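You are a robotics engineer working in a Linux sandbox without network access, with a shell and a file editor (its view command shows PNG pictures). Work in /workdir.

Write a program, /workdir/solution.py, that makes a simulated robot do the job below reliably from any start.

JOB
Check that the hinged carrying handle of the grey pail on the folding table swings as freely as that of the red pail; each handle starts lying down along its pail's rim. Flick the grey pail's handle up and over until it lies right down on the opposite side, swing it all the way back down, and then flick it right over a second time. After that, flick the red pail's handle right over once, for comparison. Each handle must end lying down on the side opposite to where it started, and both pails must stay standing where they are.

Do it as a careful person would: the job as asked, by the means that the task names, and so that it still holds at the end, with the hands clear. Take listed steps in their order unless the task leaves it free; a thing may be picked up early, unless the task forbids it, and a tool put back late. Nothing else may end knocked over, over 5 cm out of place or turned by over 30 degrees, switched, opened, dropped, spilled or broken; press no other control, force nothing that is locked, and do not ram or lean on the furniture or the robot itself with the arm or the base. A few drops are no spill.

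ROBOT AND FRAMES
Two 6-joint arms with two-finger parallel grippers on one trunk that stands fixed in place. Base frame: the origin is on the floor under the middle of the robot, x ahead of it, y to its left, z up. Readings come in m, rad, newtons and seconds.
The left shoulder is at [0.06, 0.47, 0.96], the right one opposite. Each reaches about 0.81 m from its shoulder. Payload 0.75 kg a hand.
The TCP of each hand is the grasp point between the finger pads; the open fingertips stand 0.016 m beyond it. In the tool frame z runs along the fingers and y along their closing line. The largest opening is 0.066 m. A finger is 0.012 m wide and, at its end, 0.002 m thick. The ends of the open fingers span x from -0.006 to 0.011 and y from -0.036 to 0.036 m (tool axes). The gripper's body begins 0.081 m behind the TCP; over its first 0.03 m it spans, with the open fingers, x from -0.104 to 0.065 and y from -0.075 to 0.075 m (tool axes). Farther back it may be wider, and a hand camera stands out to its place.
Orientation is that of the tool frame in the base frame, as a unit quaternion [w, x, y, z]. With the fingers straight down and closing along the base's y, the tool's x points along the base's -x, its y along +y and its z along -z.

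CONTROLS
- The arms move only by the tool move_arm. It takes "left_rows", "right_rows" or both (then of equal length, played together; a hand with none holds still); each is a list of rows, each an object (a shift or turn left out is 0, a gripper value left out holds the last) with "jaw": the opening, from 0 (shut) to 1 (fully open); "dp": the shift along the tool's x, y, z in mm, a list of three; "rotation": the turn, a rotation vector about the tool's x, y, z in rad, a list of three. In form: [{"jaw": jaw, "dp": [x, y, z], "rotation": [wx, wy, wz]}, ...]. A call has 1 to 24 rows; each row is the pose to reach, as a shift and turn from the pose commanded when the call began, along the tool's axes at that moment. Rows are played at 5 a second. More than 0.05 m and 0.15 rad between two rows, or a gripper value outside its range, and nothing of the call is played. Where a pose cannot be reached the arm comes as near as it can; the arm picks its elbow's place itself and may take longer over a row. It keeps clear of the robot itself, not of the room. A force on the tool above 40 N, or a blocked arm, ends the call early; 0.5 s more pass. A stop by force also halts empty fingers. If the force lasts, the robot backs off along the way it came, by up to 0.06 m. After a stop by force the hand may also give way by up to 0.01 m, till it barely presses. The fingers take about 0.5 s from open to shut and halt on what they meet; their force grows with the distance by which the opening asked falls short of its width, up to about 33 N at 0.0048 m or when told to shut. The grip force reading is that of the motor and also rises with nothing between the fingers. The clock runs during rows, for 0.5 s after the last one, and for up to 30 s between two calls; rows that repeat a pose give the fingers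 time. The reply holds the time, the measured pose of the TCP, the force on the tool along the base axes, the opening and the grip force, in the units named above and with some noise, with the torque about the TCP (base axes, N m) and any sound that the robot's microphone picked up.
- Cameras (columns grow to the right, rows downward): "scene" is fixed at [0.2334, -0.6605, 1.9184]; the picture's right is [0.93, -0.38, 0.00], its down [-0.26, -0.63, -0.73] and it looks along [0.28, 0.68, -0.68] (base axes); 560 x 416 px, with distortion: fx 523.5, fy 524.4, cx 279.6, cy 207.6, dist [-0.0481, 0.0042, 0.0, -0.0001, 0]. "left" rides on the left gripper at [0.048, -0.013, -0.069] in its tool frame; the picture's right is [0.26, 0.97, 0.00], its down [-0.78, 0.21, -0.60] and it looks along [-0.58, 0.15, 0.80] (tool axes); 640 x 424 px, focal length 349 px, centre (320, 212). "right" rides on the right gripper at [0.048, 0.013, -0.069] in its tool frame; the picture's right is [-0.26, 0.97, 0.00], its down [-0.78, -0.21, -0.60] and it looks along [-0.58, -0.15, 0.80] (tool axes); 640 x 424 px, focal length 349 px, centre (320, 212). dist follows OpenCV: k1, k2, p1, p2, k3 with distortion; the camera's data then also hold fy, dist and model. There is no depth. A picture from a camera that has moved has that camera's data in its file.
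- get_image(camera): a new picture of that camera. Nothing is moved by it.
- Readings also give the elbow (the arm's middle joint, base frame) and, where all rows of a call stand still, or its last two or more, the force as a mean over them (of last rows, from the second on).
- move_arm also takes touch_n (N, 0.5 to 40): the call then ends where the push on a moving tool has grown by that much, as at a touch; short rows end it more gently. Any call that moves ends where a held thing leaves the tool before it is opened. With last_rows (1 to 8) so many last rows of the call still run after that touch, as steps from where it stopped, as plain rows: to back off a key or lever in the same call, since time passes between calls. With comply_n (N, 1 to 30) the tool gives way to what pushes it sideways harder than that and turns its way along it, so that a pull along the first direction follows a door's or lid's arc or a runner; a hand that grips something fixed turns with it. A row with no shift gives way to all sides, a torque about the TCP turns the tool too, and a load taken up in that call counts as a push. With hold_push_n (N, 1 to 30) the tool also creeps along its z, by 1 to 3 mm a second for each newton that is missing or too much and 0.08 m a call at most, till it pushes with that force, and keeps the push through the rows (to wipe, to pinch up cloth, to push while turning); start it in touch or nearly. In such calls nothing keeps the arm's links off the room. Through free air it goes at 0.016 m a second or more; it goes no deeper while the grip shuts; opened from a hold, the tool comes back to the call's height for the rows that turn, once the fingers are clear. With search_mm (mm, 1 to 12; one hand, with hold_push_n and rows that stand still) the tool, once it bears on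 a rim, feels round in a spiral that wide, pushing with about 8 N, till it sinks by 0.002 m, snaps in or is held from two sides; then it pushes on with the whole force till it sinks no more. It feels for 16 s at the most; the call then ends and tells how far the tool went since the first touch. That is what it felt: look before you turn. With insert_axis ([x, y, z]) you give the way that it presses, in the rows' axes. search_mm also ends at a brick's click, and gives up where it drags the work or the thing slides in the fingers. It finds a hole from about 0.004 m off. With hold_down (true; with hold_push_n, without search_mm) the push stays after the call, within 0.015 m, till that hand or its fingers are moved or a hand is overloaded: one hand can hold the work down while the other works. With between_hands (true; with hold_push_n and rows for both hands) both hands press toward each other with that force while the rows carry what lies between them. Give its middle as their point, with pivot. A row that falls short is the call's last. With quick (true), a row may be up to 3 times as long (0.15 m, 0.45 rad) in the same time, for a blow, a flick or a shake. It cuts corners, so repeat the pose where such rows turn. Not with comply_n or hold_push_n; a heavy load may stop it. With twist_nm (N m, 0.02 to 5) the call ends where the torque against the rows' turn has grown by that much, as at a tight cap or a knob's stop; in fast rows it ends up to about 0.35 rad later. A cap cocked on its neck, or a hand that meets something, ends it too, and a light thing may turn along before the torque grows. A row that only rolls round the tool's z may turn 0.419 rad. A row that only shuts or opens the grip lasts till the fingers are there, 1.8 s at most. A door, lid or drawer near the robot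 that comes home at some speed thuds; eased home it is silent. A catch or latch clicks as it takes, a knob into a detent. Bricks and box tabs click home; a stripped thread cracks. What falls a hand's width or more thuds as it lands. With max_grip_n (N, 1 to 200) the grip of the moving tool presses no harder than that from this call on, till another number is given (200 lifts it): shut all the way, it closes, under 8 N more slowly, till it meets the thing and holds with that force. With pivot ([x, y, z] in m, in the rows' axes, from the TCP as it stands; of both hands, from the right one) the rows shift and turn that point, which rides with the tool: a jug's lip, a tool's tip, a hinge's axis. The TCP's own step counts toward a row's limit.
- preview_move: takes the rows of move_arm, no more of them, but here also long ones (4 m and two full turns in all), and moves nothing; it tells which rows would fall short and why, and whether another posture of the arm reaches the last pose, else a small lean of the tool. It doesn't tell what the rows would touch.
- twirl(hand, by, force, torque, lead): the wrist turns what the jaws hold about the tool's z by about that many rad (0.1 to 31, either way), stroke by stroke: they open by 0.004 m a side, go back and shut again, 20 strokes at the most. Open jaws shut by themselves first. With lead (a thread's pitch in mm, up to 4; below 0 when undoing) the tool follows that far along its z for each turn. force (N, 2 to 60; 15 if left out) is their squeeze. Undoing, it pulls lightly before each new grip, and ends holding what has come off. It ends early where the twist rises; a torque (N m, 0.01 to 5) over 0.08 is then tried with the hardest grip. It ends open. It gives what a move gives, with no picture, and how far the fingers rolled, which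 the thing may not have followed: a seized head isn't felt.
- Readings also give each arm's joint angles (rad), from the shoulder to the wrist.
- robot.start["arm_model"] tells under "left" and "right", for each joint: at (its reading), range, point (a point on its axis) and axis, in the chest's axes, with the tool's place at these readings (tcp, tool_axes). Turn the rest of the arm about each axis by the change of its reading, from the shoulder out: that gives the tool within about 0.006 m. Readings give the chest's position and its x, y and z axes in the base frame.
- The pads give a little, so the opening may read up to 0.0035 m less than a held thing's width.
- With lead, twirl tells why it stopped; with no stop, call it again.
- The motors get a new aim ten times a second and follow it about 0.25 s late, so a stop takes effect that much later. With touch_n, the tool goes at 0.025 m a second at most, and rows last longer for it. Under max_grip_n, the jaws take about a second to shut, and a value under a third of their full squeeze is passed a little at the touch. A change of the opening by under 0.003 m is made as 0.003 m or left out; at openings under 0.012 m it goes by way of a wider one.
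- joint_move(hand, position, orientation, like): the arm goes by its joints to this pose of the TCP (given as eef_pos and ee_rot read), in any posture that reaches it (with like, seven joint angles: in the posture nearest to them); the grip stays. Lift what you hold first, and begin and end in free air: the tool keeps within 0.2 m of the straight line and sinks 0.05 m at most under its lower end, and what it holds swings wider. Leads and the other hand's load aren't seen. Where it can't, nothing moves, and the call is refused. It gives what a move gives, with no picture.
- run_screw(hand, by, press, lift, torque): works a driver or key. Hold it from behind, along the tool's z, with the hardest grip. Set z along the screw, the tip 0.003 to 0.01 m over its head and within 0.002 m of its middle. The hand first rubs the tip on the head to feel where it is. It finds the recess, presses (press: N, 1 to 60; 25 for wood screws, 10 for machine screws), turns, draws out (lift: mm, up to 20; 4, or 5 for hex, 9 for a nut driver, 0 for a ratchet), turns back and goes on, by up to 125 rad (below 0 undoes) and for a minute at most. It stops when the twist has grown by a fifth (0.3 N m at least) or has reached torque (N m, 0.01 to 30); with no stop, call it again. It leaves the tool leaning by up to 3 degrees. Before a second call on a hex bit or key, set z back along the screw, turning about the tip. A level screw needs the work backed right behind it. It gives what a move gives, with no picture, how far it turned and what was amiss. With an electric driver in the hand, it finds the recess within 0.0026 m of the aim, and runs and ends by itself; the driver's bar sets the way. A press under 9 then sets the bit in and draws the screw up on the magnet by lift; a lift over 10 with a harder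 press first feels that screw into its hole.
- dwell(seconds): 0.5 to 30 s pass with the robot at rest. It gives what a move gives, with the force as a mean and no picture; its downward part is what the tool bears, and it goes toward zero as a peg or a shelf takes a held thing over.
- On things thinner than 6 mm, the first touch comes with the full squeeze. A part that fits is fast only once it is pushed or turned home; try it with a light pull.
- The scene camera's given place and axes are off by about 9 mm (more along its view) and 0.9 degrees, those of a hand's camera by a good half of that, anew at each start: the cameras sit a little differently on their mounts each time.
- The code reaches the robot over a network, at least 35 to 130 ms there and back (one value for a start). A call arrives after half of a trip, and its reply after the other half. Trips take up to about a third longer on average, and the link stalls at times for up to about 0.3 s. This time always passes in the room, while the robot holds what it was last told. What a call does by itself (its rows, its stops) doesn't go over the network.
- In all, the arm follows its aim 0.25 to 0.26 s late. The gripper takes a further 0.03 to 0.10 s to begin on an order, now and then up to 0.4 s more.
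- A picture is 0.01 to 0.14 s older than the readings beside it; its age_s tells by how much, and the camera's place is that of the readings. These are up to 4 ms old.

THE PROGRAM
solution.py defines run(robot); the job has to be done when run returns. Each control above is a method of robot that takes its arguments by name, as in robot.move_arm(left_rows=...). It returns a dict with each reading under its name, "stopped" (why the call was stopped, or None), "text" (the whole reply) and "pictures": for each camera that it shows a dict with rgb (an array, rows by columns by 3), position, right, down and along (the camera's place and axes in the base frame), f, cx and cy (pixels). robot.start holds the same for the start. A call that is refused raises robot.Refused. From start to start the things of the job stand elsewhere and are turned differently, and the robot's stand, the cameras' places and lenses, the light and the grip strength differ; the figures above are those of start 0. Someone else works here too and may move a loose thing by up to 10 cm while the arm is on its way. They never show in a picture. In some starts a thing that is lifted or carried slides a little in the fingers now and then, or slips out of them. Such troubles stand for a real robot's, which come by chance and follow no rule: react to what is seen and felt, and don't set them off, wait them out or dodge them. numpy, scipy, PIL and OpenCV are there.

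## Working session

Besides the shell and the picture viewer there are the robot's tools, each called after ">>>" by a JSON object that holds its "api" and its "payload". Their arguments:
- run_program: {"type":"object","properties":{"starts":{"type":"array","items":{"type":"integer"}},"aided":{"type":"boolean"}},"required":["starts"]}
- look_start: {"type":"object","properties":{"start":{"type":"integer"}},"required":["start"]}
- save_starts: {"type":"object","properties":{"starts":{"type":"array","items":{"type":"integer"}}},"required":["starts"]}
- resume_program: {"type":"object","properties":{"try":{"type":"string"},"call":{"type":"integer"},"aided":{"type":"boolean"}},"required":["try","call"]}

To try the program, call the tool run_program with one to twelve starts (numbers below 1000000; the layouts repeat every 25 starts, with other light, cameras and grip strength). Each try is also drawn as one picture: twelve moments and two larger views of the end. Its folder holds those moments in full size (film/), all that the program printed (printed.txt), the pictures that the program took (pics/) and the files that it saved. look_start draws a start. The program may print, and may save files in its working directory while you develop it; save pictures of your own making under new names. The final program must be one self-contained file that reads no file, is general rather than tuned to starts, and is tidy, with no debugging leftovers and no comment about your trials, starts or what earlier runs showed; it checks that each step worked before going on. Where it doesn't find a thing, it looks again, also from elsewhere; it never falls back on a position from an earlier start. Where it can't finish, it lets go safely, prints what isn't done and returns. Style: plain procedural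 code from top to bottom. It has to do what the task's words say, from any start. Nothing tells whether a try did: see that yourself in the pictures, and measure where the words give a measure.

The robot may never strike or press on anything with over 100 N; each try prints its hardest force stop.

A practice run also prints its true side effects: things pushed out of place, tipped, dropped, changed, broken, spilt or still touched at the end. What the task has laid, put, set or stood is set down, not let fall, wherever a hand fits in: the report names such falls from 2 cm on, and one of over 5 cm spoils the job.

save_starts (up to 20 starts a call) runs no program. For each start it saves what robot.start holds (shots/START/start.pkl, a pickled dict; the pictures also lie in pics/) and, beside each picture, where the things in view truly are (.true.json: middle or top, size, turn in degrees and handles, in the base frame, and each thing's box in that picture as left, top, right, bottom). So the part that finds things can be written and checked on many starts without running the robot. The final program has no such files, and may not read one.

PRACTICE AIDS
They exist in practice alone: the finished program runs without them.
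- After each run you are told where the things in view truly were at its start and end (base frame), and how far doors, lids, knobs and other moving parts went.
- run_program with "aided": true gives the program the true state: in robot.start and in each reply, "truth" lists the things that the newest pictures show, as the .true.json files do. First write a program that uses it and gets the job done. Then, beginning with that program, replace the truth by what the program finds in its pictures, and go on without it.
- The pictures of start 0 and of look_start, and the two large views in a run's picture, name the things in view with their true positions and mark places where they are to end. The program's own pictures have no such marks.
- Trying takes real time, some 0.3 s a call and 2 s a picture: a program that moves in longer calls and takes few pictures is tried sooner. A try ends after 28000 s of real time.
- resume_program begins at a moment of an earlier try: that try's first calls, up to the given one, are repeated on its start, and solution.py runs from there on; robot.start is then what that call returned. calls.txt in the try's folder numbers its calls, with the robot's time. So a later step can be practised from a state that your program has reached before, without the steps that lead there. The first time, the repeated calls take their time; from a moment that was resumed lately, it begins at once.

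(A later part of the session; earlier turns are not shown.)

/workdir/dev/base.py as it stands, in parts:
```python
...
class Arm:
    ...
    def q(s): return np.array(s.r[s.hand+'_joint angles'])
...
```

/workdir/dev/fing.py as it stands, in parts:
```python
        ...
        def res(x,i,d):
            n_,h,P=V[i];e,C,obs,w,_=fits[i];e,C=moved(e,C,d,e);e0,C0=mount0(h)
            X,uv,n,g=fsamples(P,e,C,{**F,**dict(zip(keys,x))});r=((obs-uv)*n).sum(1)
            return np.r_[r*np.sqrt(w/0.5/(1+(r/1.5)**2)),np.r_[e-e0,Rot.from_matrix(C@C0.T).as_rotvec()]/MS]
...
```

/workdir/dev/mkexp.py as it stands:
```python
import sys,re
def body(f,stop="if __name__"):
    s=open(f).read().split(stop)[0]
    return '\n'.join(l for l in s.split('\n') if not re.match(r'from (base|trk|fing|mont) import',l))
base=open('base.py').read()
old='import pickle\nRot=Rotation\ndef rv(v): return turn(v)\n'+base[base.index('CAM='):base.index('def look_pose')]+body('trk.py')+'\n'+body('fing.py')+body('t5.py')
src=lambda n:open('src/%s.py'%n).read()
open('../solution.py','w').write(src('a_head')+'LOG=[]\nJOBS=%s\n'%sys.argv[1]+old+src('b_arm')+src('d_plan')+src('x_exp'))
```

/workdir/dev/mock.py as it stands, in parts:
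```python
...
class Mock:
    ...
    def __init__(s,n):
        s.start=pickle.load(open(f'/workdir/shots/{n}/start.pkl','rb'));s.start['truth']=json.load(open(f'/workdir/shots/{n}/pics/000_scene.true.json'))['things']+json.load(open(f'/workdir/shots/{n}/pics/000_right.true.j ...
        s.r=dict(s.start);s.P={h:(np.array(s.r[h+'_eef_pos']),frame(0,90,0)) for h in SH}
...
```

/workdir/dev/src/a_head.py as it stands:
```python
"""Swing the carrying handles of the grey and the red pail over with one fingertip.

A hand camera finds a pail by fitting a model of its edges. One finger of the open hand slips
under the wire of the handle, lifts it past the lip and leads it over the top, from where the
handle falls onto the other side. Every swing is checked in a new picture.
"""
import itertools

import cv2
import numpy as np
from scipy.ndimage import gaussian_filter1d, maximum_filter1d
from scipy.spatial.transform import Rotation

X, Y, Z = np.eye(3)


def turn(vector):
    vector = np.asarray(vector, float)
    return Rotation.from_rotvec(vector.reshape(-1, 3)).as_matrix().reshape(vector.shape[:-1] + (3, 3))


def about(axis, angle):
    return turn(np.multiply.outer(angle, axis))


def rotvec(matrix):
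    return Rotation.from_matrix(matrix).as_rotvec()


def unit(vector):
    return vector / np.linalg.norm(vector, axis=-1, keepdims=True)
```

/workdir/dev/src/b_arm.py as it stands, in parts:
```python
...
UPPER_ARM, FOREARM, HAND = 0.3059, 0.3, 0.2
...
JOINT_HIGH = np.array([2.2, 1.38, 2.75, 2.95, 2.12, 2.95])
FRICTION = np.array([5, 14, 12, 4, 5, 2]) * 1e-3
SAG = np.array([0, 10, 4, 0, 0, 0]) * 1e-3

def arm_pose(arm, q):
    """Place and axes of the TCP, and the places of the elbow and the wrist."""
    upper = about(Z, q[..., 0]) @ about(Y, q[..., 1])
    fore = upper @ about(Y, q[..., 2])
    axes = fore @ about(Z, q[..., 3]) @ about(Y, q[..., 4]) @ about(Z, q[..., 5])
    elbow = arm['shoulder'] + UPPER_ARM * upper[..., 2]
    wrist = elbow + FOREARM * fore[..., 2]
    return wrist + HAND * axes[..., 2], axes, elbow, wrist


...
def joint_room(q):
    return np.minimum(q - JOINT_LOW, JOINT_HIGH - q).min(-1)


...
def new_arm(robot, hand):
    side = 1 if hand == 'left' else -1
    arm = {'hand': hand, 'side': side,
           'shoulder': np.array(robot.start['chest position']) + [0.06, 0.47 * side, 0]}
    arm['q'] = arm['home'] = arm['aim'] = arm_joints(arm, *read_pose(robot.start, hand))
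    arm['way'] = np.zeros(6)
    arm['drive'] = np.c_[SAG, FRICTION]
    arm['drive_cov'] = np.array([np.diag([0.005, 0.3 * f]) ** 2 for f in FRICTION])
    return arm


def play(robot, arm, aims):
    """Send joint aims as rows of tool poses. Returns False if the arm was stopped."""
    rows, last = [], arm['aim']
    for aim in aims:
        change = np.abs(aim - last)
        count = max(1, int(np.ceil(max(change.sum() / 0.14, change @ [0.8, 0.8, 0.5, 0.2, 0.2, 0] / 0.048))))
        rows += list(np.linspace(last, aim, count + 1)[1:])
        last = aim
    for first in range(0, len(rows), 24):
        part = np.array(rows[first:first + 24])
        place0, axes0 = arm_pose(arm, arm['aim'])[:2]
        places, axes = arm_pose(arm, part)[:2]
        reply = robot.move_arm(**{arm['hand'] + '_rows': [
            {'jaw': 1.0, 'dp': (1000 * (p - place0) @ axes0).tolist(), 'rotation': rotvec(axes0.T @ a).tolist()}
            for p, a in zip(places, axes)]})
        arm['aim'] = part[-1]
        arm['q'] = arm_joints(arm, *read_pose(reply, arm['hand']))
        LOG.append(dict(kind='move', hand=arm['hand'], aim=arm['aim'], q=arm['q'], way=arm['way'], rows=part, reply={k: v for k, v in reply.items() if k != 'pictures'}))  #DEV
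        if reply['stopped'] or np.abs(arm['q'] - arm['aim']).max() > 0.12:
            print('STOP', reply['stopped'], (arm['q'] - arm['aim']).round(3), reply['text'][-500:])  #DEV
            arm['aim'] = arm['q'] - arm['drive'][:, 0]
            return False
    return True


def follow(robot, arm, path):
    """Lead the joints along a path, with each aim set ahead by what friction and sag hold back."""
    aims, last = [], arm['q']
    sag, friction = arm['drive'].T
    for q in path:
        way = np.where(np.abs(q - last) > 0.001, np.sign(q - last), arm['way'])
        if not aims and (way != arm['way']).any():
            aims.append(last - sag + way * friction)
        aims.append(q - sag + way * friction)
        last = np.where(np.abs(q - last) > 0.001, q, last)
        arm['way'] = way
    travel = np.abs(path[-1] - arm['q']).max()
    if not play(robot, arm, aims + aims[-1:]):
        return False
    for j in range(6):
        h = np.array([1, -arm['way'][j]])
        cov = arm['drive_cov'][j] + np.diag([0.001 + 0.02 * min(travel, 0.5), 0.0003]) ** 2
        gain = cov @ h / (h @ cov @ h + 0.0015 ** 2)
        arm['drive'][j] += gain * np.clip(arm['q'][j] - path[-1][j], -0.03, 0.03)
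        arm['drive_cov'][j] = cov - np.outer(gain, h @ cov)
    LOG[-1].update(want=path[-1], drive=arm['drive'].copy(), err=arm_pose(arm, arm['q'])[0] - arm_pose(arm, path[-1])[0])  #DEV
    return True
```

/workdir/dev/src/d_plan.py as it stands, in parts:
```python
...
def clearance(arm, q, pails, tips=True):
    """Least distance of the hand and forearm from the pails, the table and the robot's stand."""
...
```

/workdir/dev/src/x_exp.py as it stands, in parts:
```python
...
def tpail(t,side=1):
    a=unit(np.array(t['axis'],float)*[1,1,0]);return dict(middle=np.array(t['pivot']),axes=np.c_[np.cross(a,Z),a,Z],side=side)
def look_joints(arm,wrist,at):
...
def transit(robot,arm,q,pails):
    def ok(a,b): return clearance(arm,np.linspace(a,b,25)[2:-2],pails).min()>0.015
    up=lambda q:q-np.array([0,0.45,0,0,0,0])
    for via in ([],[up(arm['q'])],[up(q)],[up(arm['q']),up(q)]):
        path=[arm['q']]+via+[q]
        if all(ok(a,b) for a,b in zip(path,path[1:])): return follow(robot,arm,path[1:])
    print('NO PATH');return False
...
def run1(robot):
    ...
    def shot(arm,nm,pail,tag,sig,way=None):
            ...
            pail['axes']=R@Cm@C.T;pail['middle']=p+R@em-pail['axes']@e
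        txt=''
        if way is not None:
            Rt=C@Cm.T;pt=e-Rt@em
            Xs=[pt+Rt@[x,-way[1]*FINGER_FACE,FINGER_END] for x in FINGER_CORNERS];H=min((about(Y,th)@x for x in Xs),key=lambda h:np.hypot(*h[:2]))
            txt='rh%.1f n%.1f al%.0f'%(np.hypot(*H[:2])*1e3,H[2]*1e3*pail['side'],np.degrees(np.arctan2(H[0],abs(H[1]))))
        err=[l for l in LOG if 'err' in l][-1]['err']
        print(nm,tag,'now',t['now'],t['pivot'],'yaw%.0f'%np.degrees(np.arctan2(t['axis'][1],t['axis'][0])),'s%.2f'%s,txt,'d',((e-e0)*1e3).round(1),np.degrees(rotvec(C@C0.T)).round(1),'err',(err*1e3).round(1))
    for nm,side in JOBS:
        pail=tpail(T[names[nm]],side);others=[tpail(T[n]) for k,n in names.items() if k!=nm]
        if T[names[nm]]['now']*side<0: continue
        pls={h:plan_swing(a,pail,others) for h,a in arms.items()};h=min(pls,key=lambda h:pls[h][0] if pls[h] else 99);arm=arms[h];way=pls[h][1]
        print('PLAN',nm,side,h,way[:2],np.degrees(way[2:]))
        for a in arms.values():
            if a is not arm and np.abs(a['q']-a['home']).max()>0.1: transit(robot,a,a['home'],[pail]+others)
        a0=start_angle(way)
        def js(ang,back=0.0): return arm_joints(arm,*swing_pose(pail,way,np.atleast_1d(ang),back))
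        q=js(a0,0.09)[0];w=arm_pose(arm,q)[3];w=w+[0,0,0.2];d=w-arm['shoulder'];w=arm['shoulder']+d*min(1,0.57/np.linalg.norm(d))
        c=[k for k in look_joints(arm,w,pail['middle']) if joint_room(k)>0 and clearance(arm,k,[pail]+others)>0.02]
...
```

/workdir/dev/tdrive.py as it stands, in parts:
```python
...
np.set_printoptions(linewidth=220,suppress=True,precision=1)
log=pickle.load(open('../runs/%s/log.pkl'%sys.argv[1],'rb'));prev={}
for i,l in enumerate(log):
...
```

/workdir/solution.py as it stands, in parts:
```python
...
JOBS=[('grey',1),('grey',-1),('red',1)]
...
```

```bash
cd /workdir/dev; cat > src/x_drive.py <<'E'
import pickle
def run(robot):
    rng=np.random.default_rng(int(abs(robot.start['left_force'][0])*100))
    out=[]
    for h in ('left','right'):
        arm=new_arm(robot,h);s=arm['side']
        for q0 in ([-0.05,0.9,0.6,-1.6,1.7,0.0],[-0.3,0.45,1.2,-1.6,1.4,1.2],[-0.6,0.1,1.7,1.5,1.0,-0.5]):
            q0=np.array(q0)*[s,1,1,s,1,s]-[0,0.35,0,0,0,0]
            play(robot,arm,[q0]);q=q0.copy()
            d=rng.choice([-1,1],6)
            for k in range(12):
                if k%2==0: d=-d
                step=d*(0.07 if k%2==0 else 0.02)*np.array([0.5,1,1,0.5,0.5,0.5])
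                path=[q+step*f for f in (0.5,0.75,0.9,1,1)];q=path[-1]
                play(robot,arm,path);out.append((h,q.copy(),d.copy(),arm['q'].copy()))
        play(robot,arm,[arm['home']])
    pickle.dump(out,open('log.pkl','wb'))
E
(cat src/a_head.py; echo 'LOG=[]'; cat src/b_arm.py src/x_drive.py) > ../solution.py; python mock.py 0
```

```text
(no output)
```

>>> {"api": "run_program", "payload": {"starts": [0,1,3], "aided": true}}

```text
start 0: the program ran to its end; ended at 179 s after 86 calls; force stops 0; side effects: none; picture: runs/015_start0/film.png
truly, at the start (base frame, m): well pail handle middle [0.577, 0.174, 1.094], turned to 93.0 degrees (shut 93.0, open -93.0); flush pail handle middle [0.666, -0.26, 1.094], turned to 93.0 degrees (shut 93.0, open -93.0); flush pail middle [0.55, -0.26, 1.0], turned 90.0 degrees; soap bar drawer middle [0.485, -0.362, 0.776], slid to 0.0 (shut 0.0, open 0.27)
truly, at the end (base frame, m): well pail handle middle [0.577, 0.174, 1.094], turned to 93.0 degrees (shut 93.0, open -93.0); flush pail handle middle [0.666, -0.26, 1.094], turned to 93.0 degrees (shut 93.0, open -93.0); flush pail middle [0.55, -0.26, 1.0], turned 90.0 degrees; soap bar drawer middle [0.485, -0.362, 0.776], slid to 0.0 (shut 0.0, open 0.27)
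truly, parts that move: well pail handle turns from 93 (shut) to -93 (open) degrees: 93 at the start, 93 to 93 on the way, 93 at the end; flush pail handle turns from 93 (shut) to -93 (open) degrees: 93 at the start, 93 to 93 on the way, 93 at the end; soap bar drawer slides from 0 (shut) to 270 (open) mm: 0 at the start, 0 to 0 on the way, 0 at the end

start 1: the program ran to its end; ended at 177 s after 86 calls; force stops 0; side effects: none; picture: runs/015_start1/film.png
truly, at the start (base frame, m): well pail handle middle [0.626, 0.164, 1.094], turned to 93.0 degrees (shut 93.0, open -93.0); flush pail handle middle [0.664, -0.125, 1.094], turned to 93.0 degrees (shut 93.0, open -93.0); well pail middle [0.512, 0.146, 1.0], turned 99.0 degrees; flush pail middle [0.55, -0.143, 1.0], turned 99.0 degrees
truly, at the end (base frame, m): well pail handle middle [0.626, 0.164, 1.094], turned to 93.0 degrees (shut 93.0, open -93.0); flush pail handle middle [0.664, -0.125, 1.094], turned to 93.0 degrees (shut 93.0, open -93.0); well pail middle [0.512, 0.146, 1.0], turned 99.0 degrees; flush pail middle [0.55, -0.143, 1.0], turned 99.0 degrees
truly, parts that move: well pail handle turns from 93 (shut) to -93 (open) degrees: 93 at the start, 93 to 93 on the way, 93 at the end; flush pail handle turns from 93 (shut) to -93 (open) degrees: 93 at the start, 93 to 93 on the way, 93 at the end; moth block drawer slides from 0 (shut) to 270 (open) mm: 0 at the start, 0 to 0 on the way, 0 at the end; soap bar drawer slides from 0 (shut) to 270 (open) mm: 0 at the start, 0 to 0 on the way, 0 at the end

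start 3: the program ran to its end; ended at 180 s after 86 calls; force stops 0; side effects: none; picture: runs/015_start3/film.png
truly, at the start (base frame, m): well pail handle middle [0.672, 0.149, 1.094], turned to 93.0 degrees (shut 93.0, open -93.0); flush pail handle middle [0.685, -0.14, 1.094], turned to 93.0 degrees (shut 93.0, open -93.0); flush pail middle [0.576, -0.178, 1.0], turned 109.0 degrees
truly, at the end (base frame, m): well pail handle middle [0.672, 0.149, 1.094], turned to 93.0 degrees (shut 93.0, open -93.0); flush pail handle middle [0.685, -0.14, 1.094], turned to 93.0 degrees (shut 93.0, open -93.0); flush pail middle [0.576, -0.178, 1.0], turned 109.0 degrees
truly, parts that move: well pail handle turns from 93 (shut) to -93 (open) degrees: 93 at the start, 93 to 93 on the way, 93 at the end; flush pail handle turns from 93 (shut) to -93 (open) degrees: 93 at the start, 93 to 93 on the way, 93 at the end
```

```bash
cd /workdir/dev; python - <<'E'
import pickle
LOG=[]
for f in 'a_head b_arm'.split(): exec(open('src/%s.py'%f).read())
f=lambda v:' '.join('%5.1f'%x for x in v*1e3)
for n in (0,1,3):
    o=pickle.load(open('../runs/015_start%d/log.pkl'%n,'rb'))
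    for b in range(6):
        blk=o[12*b:12*b+12];e=np.array([x[3]-x[1] for x in blk]);d=np.array([x[2] for x in blk])
        bias=e.mean(0);D=-(e*d).mean(0);res=e-bias+D*d
        arm={'shoulder':np.zeros(3)}
        ce=np.array([arm_pose(arm,x[1]+r)[0]-arm_pose(arm,x[1])[0] for x,r in zip(blk,res)])
        print(n,blk[0][0][0],'bias',f(bias),'| D',f(D),'| sd',f(res.std(0)),'| mm',f(ce.std(0)),'| D2-D1',f(-(e*d)[1::2].mean(0)+(e*d)[::2].mean(0)))
E
```

```text
0 l bias  -1.0  16.5  -5.5   6.7  -0.5  -4.9 | D   2.9  13.9  -1.5   4.1   4.9   5.7 | sd   2.0   1.8   3.6   2.0   2.1   2.5 | mm   0.5   0.8   0.6 | D2-D1  -1.8  -1.9  -3.8   0.9   2.0   3.3
0 l bias  -1.8  10.8   3.3   7.7   1.0   0.5 | D   1.8  14.9   6.9   3.0   2.5   2.4 | sd   1.5   2.7   2.4   1.8   2.8   3.7 | mm   0.7   0.4   0.9 | D2-D1  -1.2  -3.2   2.1  -1.8  -3.7  -2.9
0 l bias  -3.0   5.0   2.4  -1.1   2.6   1.7 | D   2.4  14.8   5.8   1.3   3.0  -1.6 | sd   1.7   2.4   4.9   3.5   2.6   5.0 | mm   0.4   0.5   1.2 | D2-D1  -0.6  -2.1  -0.3   0.8   0.9  -0.1
0 r bias   0.3  17.4  -9.5  -5.6   1.4   7.6 | D   4.0  14.8   4.0   3.8   2.8  -0.2 | sd   1.9   2.8   5.9   1.8   1.6   2.8 | mm   0.6   0.7   1.1 | D2-D1   0.2   1.2  -5.1  -0.3  -0.8  -2.8
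0 r bias   3.0   8.7  -2.8 -13.0  -0.5   3.7 | D   2.4  12.7   7.1   4.2   2.4   5.3 | sd   1.0   2.0   3.4   1.3   2.6   4.0 | mm   0.5   0.4   0.4 | D2-D1  -0.3  -0.2  -0.6   0.1  -0.8   0.4
0 r bias   5.2   5.9   0.5   0.7   4.8  -2.9 | D   2.2  12.5   9.5   2.0   6.2   4.5 | sd   1.9   1.2   1.6   2.9   2.7   2.3 | mm   0.3   0.5   0.5 | D2-D1   0.5   0.2  -0.1  -3.2  -1.9  -1.9
1 l bias   0.3  24.5 -18.3   4.9   3.5 -11.1 | D   2.9  15.4   2.6   4.3   3.3   2.1 | sd   1.1   4.2   7.8   2.3   2.1   4.2 | mm   0.6   0.5   0.8 | D2-D1  -0.1  -5.9  -6.6   1.0  -2.9  -1.9
1 l bias  -4.4   9.2   0.0  10.2  -1.6   0.6 | D   2.3  12.7   6.0   3.1   4.6   2.6 | sd   1.4   2.3   3.1   1.9   2.0   3.7 | mm   0.7   0.4   0.6 | D2-D1  -0.6  -1.4  -2.6  -2.0   1.9   0.4
1 l bias  -3.8   6.7   2.9  -0.3   1.4   1.2 | D   1.0  12.2   6.7   4.0   5.1   0.9 | sd   2.2   2.6   3.4   2.2   2.1   2.9 | mm   0.6   0.7   0.6 | D2-D1  -2.1   2.4   3.9  -1.9   1.8   3.2
1 r bias   0.7  18.0  -8.1  -5.2   1.4   6.5 | D   3.3  16.9   3.5   3.5   4.7   2.9 | sd   1.3   4.1   9.2   1.4   2.2   5.2 | mm   0.4   0.5   0.7 | D2-D1  -1.1  -2.9  -5.2  -0.7   2.8  -2.2
1 r bias   2.6   7.4   0.9 -10.0   2.3  -0.1 | D   2.6  14.8   8.1   2.3   2.8   2.1 | sd   1.1   3.3   6.0   2.6   3.9   2.8 | mm   0.8   0.4   0.8 | D2-D1  -0.2   0.8  -3.2  -0.6  -3.1  -1.3
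1 r bias   7.2  -0.0   9.6  -5.0   5.0   4.0 | D  -1.2  12.3   6.9   3.7  -0.9  -0.7 | sd   2.0   2.9   3.9   2.4   2.8   3.1 | mm   0.6   0.7   0.7 | D2-D1   2.8  -1.4   0.8   0.7   3.8  -3.1
3 l bias  -0.1  15.6  -5.2   7.3   2.5  -5.3 | D   2.7  15.2  -0.8   4.0   4.3   3.7 | sd   1.2   3.6   6.7   2.4   1.5   3.1 | mm   0.6   0.5   0.7 | D2-D1  -1.3  -3.8  -8.5   2.2   1.6   1.1
3 l bias  -1.2   9.1   1.9  10.4   1.3   1.9 | D   2.4  15.6   6.4   1.5   3.9   2.7 | sd   1.5   2.7   5.0   1.1   2.3   2.3 | mm   0.8   0.5   0.9 | D2-D1  -0.6  -1.6  -1.4  -0.9   0.6   1.8
3 l bias  -1.8   5.2   6.6   5.2   0.5  -4.5 | D   2.3  12.7   7.1   0.0   3.8  -1.0 | sd   2.6   1.8   2.3   3.3   2.6   3.3 | mm   0.4   0.8   0.6 | D2-D1  -3.3  -1.0  -0.4  -3.5   3.4  -3.6
3 r bias   1.1  16.8 -10.1  -6.6   1.3   8.3 | D   3.2  18.6   2.1   2.8   4.8  -2.3 | sd   1.8   4.7   9.7   1.5   1.6   4.8 | mm   0.5   0.8   1.0 | D2-D1   0.2   0.1   3.0  -0.1   0.5   0.1
3 r bias   3.4   8.2  -0.4 -10.6   1.0   1.1 | D   3.2  11.8   5.4   3.1   2.9   4.0 | sd   1.2   2.5   4.9   2.1   2.2   3.0 | mm   0.5   0.4   0.5 | D2-D1   0.2   2.3   3.6   0.2   0.1  -2.0
3 r bias   6.6   5.7   2.1  -0.3   6.1  -0.8 | D   2.2  11.8   9.6   5.4   3.7   3.6 | sd   1.2   2.4   2.8   2.4   2.2   2.5 | mm   0.7   0.4   0.4 | D2-D1  -0.5   0.2   1.2   2.7   0.0   2.8
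```

```bash
cd /workdir/dev; cat > fdrive.py <<'E'
import pickle,glob,sys
from scipy.optimize import least_squares
LOG=[]
for f in 'a_head b_arm'.split(): exec(open('src/%s.py'%f).read())
np.set_printoptions(linewidth=200,suppress=True,precision=1)
D=[]
for n in (0,1,3): D+=[(h,a,w,q) for h,a,w,q in pickle.load(open('../runs/015_start%d/log.pkl'%n,'rb'))]
n0=len(D)
for f in sys.argv[1:]:
    for l in pickle.load(open('../runs/%s/log.pkl'%f,'rb')):
        if l['kind']=='move' and 'want' in l: D.append((l['hand'],l['aim'],l['way'],l['q']))
A=np.array([d[1] for d in D]);W=np.array([d[2] for d in D]);Q=np.array([d[3] for d in D]);S=np.array([1 if d[0]=='left' else -1 for d in D])
arm={'shoulder':np.zeros(3)}
def levers(q):
    def hts(q):
        p,R,e,w=arm_pose(arm,q);return np.stack([e[...,2],w[...,2],HAND*R[...,2,2],HAND*R[...,2,0]],-1)
    return np.stack([(hts(q)-hts(q+1e-5*np.eye(6)[j]))/1e-5 for j in range(6)],-2)
Lv=levers(Q)
def model(x):
    m=np.r_[x[0],1,x[1],x[2]];tau=Lv@m
    return tau*x[3:9]+x[21:27]*np.where(np.array([0,1,1,0,1,0])>0,1,S[:,None])-W*(x[9:15]+x[15:21]*np.abs(tau))
def res(x):
    p,R=arm_pose(arm,A+model(x)*1e-3)[:2];p1,R1=arm_pose(arm,Q)[:2]
    return np.c_[(p1-p)/0.0006,rotvec(R1@R.swapaxes(1,2))/0.003]
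x0=np.r_[0.5,0.5,0,np.zeros(6),2.5,14,6,3,3.5,2.5,np.zeros(12)]
for fix in ([],list(range(21,27))):
    s=least_squares(lambda x:np.r_[res(x).ravel(),(x-x0)/100,x[fix]*1e3],x0,loss='soft_l1',f_scale=2);x=s.x
    print('m',x[:3].round(2).tolist(),'k',x[3:9],'D0',x[9:15],'c',x[15:21],'b',x[21:27]);r=res(x)*[0.6,0.6,0.6,3,3,3]
    print(r[:n0].std(0),r[n0:].std(0),r[n0:].mean(0))
E
python fdrive.py 014_start0
```

```text
m [5.36, 3.65, 0.79] k [-0.   9.4  1.6  6.5  1.1 -7.9] D0 [ 2.8 11.6  5.   1.3  3.4  2.5] c [-0.   5.8  6.4  2.4  2.8 -1.8] b [-1.5  3.3  1.9  3.1 -0.3  1. ]
[0.9 0.8 1.  2.6 3.3 2.5] [1.2 1.  2.  4.  4.8 3.7] [ 0.5 -0.4  0.5  2.2 -0.4  0.8]
m [1.57, 1.35, 0.34] k [ -0.   23.5   2.8  24.3  11.3 -54.9] D0 [2.7 9.6 2.  1.1 3.4 2.9] c [ -0.   13.7  17.4   7.7   7.  -11. ] b [-0. -0. -0.  0. -0.  0.]
[0.9 1.  1.  3.9 3.2 2.5] [1.3 0.8 1.9 4.4 5.3 2.8] [-0.1 -0.4  0.3  4.1 -2.6 -0.2]
```

```bash
cd /workdir/dev; python - <<'E'
s=open('src/b_arm.py').read()
a=s.index('FRICTION = ');b=s.index('def arm_pose')
s=s[:a]+'\n\n'+s[b:]
a=s.index("    arm['drive'] = ");b=s.index('    return arm\n')
s=s[:a]+"    arm['offset'] = np.zeros(6)\n"+s[b:]
s=s.replace("arm['aim'] = arm['q'] - arm['drive'][:, 0]","arm['aim'], arm['way'] = arm['q'] - arm['offset'] - hold_back(arm, arm['q'])[0], np.zeros(6)")
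s=s.replace('def play(','''def gravity_load(arm, q):
    """Lever of the arm's weight about each joint."""
    place, _, elbow, wrist = arm_pose(arm, q + 1e-4 * np.r_[np.zeros((1, 6)), np.eye(6)])
    height = (1.57 * elbow + wrist + 1.35 * (place - wrist))[:, 2]
    return (height[0] - height[1:]) / 1e-4


def hold_back(arm, q):
    """How far each joint sags off its aim, and how far friction makes it trail."""
    load = gravity_load(arm, q)
    return (load * [0, 0.023, 0, 0.025, 0.01, 0],
            np.abs(load) * [0, 0.012, 0, 0, 0, 0] + [0.0027, 0.01, 0.0065, 0.0025, 0.0036, 0.0025])


def play(''')
s=s[:s.index('def follow')]+'''def follow(robot, arm, path):
    """Lead the joints along a path, with each aim set ahead by what friction and sag hold back."""
    aims, last = [], arm['q']
    for q in path:
        sag, friction = hold_back(arm, q)
        moves = np.abs(q - last) > 0.002
        way = np.where(moves, np.sign(q - last), arm['way'])
        if not aims and (way != arm['way']).any():
            aims.append(arm['aim'] + (way - arm['way']) * friction)
        aims.append(q - arm['offset'] - sag + way * friction)
        last, arm['way'] = np.where(moves, q, last), way
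    if not play(robot, arm, aims + aims[-1:]):
        return False
    arm['offset'] += 0.7 * np.clip(arm['q'] - path[-1], -0.04, 0.04)
    LOG[-1].update(want=path[-1], offset=arm['offset'].copy(), err=arm_pose(arm, arm['q'])[0] - arm_pose(arm, path[-1])[0])  #DEV
    return True

'''
open('src/b_arm.py','w').write(s)
x=open('src/x_exp.py').read()
head=x[:x.index("    for nm,side in JOBS:")]
open('src/x_views.py','w').write(head+'''    rng=np.random.default_rng(int(robot.start['pictures']['scene']['rgb'].sum()))
    for nm,h in (('grey','left'),('red','right')):
        arm=arms[h];pails=[tpail(T[n]) for n in names.values()];qs=[]
        c=tpail(T[names[nm]])['middle']
        while len(qs)<14:
            w=arm['shoulder']+unit(rng.normal(size=3)*[0.5,0.6,0.45]+[1,-0.3*arm['side'],0.55])*rng.uniform(0.35,0.59)
            if not 0.36<np.linalg.norm(w-c)<0.6 or w[2]<1.08: continue
            k=[q for q in look_joints(arm,w,c+rng.normal(size=3)*0.02) if joint_room(q)>0 and clearance(arm,q,pails)>0.05]
            if k: qs.append(k[rng.integers(len(k))])
        while qs:
            i=int(np.argmin([np.abs(q-arm['q']).sum() for q in qs]));q=qs.pop(i)
            if transit(robot,arm,q,pails): shot(arm,nm,tpail(T[names[nm]]),'view',(0.008,0.04))
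        transit(robot,arm,arm['home'],pails)
''')
m=open('mkexp.py').read().replace("src('x_exp')","src(sys.argv[2] if len(sys.argv)>2 else 'x_exp')")
open('mkexp.py','w').write(m)
m=open('mock.py').read().replace("json.load(open(f'/workdir/shots/{n}/pics/000_scene.true.json'))['things']+json.load(open(f'/workdir/shots/{n}/pics/000_right.true.json'))['things']","sum([json.load(open(f'/workdir/shots/{k}/pics/000_scene.true.json'))['things'] for k in (n,n+25,n+50)],[])")
open('mock.py','w').write(m)
E
python mkexp.py "[]" x_views; python mock.py 1 | cut -c1-140 | tail -3; for n in 1 26 3 28 4 29 7 32 9 34; do python - <<E
import json
print($n,[t['name'] for c in ('scene','left','right') for t in json.load(open('../shots/$n/pics/000_%s.true.json'%c))['things'] if 'handle' in t['name']])
E
done
```

```text
red view now 93.0 [0.55, -0.143, 1.1] yaw99 s0.26  d [-2.1  3.2 -8.2] [-3.8  1.1  2.3] err [-0.4  0.3 -4.1]
red view now 93.0 [0.55, -0.143, 1.1] yaw99 s0.17  d [-2.2  3.7 -3.5] [ 0.5 -0.2  0.9] err [-0.1  0.9 -0.4]
red view now 93.0 [0.55, -0.143, 1.1] yaw99 s0.18  d [-5.3  0.7 -5.2] [ 0.5 -1.2  0. ] err [ 2.4  3.3 -9. ]
1 ['well pail handle', 'flush pail handle', 'well pail handle', 'flush pail handle', 'well pail handle', 'flush pail handle']
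26 ['well pail handle', 'flush pail handle', 'well pail handle', 'flush pail handle', 'well pail handle', 'flush pail handle']
3 ['well pail handle', 'flush pail handle', 'well pail handle', 'flush pail handle', 'well pail handle', 'flush pail handle']
28 ['well pail handle', 'flush pail handle', 'well pail handle', 'flush pail handle', 'well pail handle', 'flush pail handle']
4 ['well pail handle', 'flush pail handle', 'well pail handle', 'flush pail handle', 'well pail handle', 'flush pail handle']
29 ['well pail handle', 'flush pail handle', 'well pail handle', 'flush pail handle', 'well pail handle', 'flush pail handle']
7 ['well pail handle', 'flush pail handle', 'well pail handle', 'flush pail handle', 'well pail handle', 'flush pail handle']
32 ['well pail handle', 'flush pail handle', 'well pail handle', 'flush pail handle', 'well pail handle', 'flush pail handle']
9 ['well pail handle', 'flush pail handle', 'well pail handle', 'flush pail handle', 'well pail handle', 'flush pail handle']
34 ['well pail handle', 'flush pail handle', 'well pail handle', 'flush pail handle', 'well pail handle', 'flush pail handle']
```

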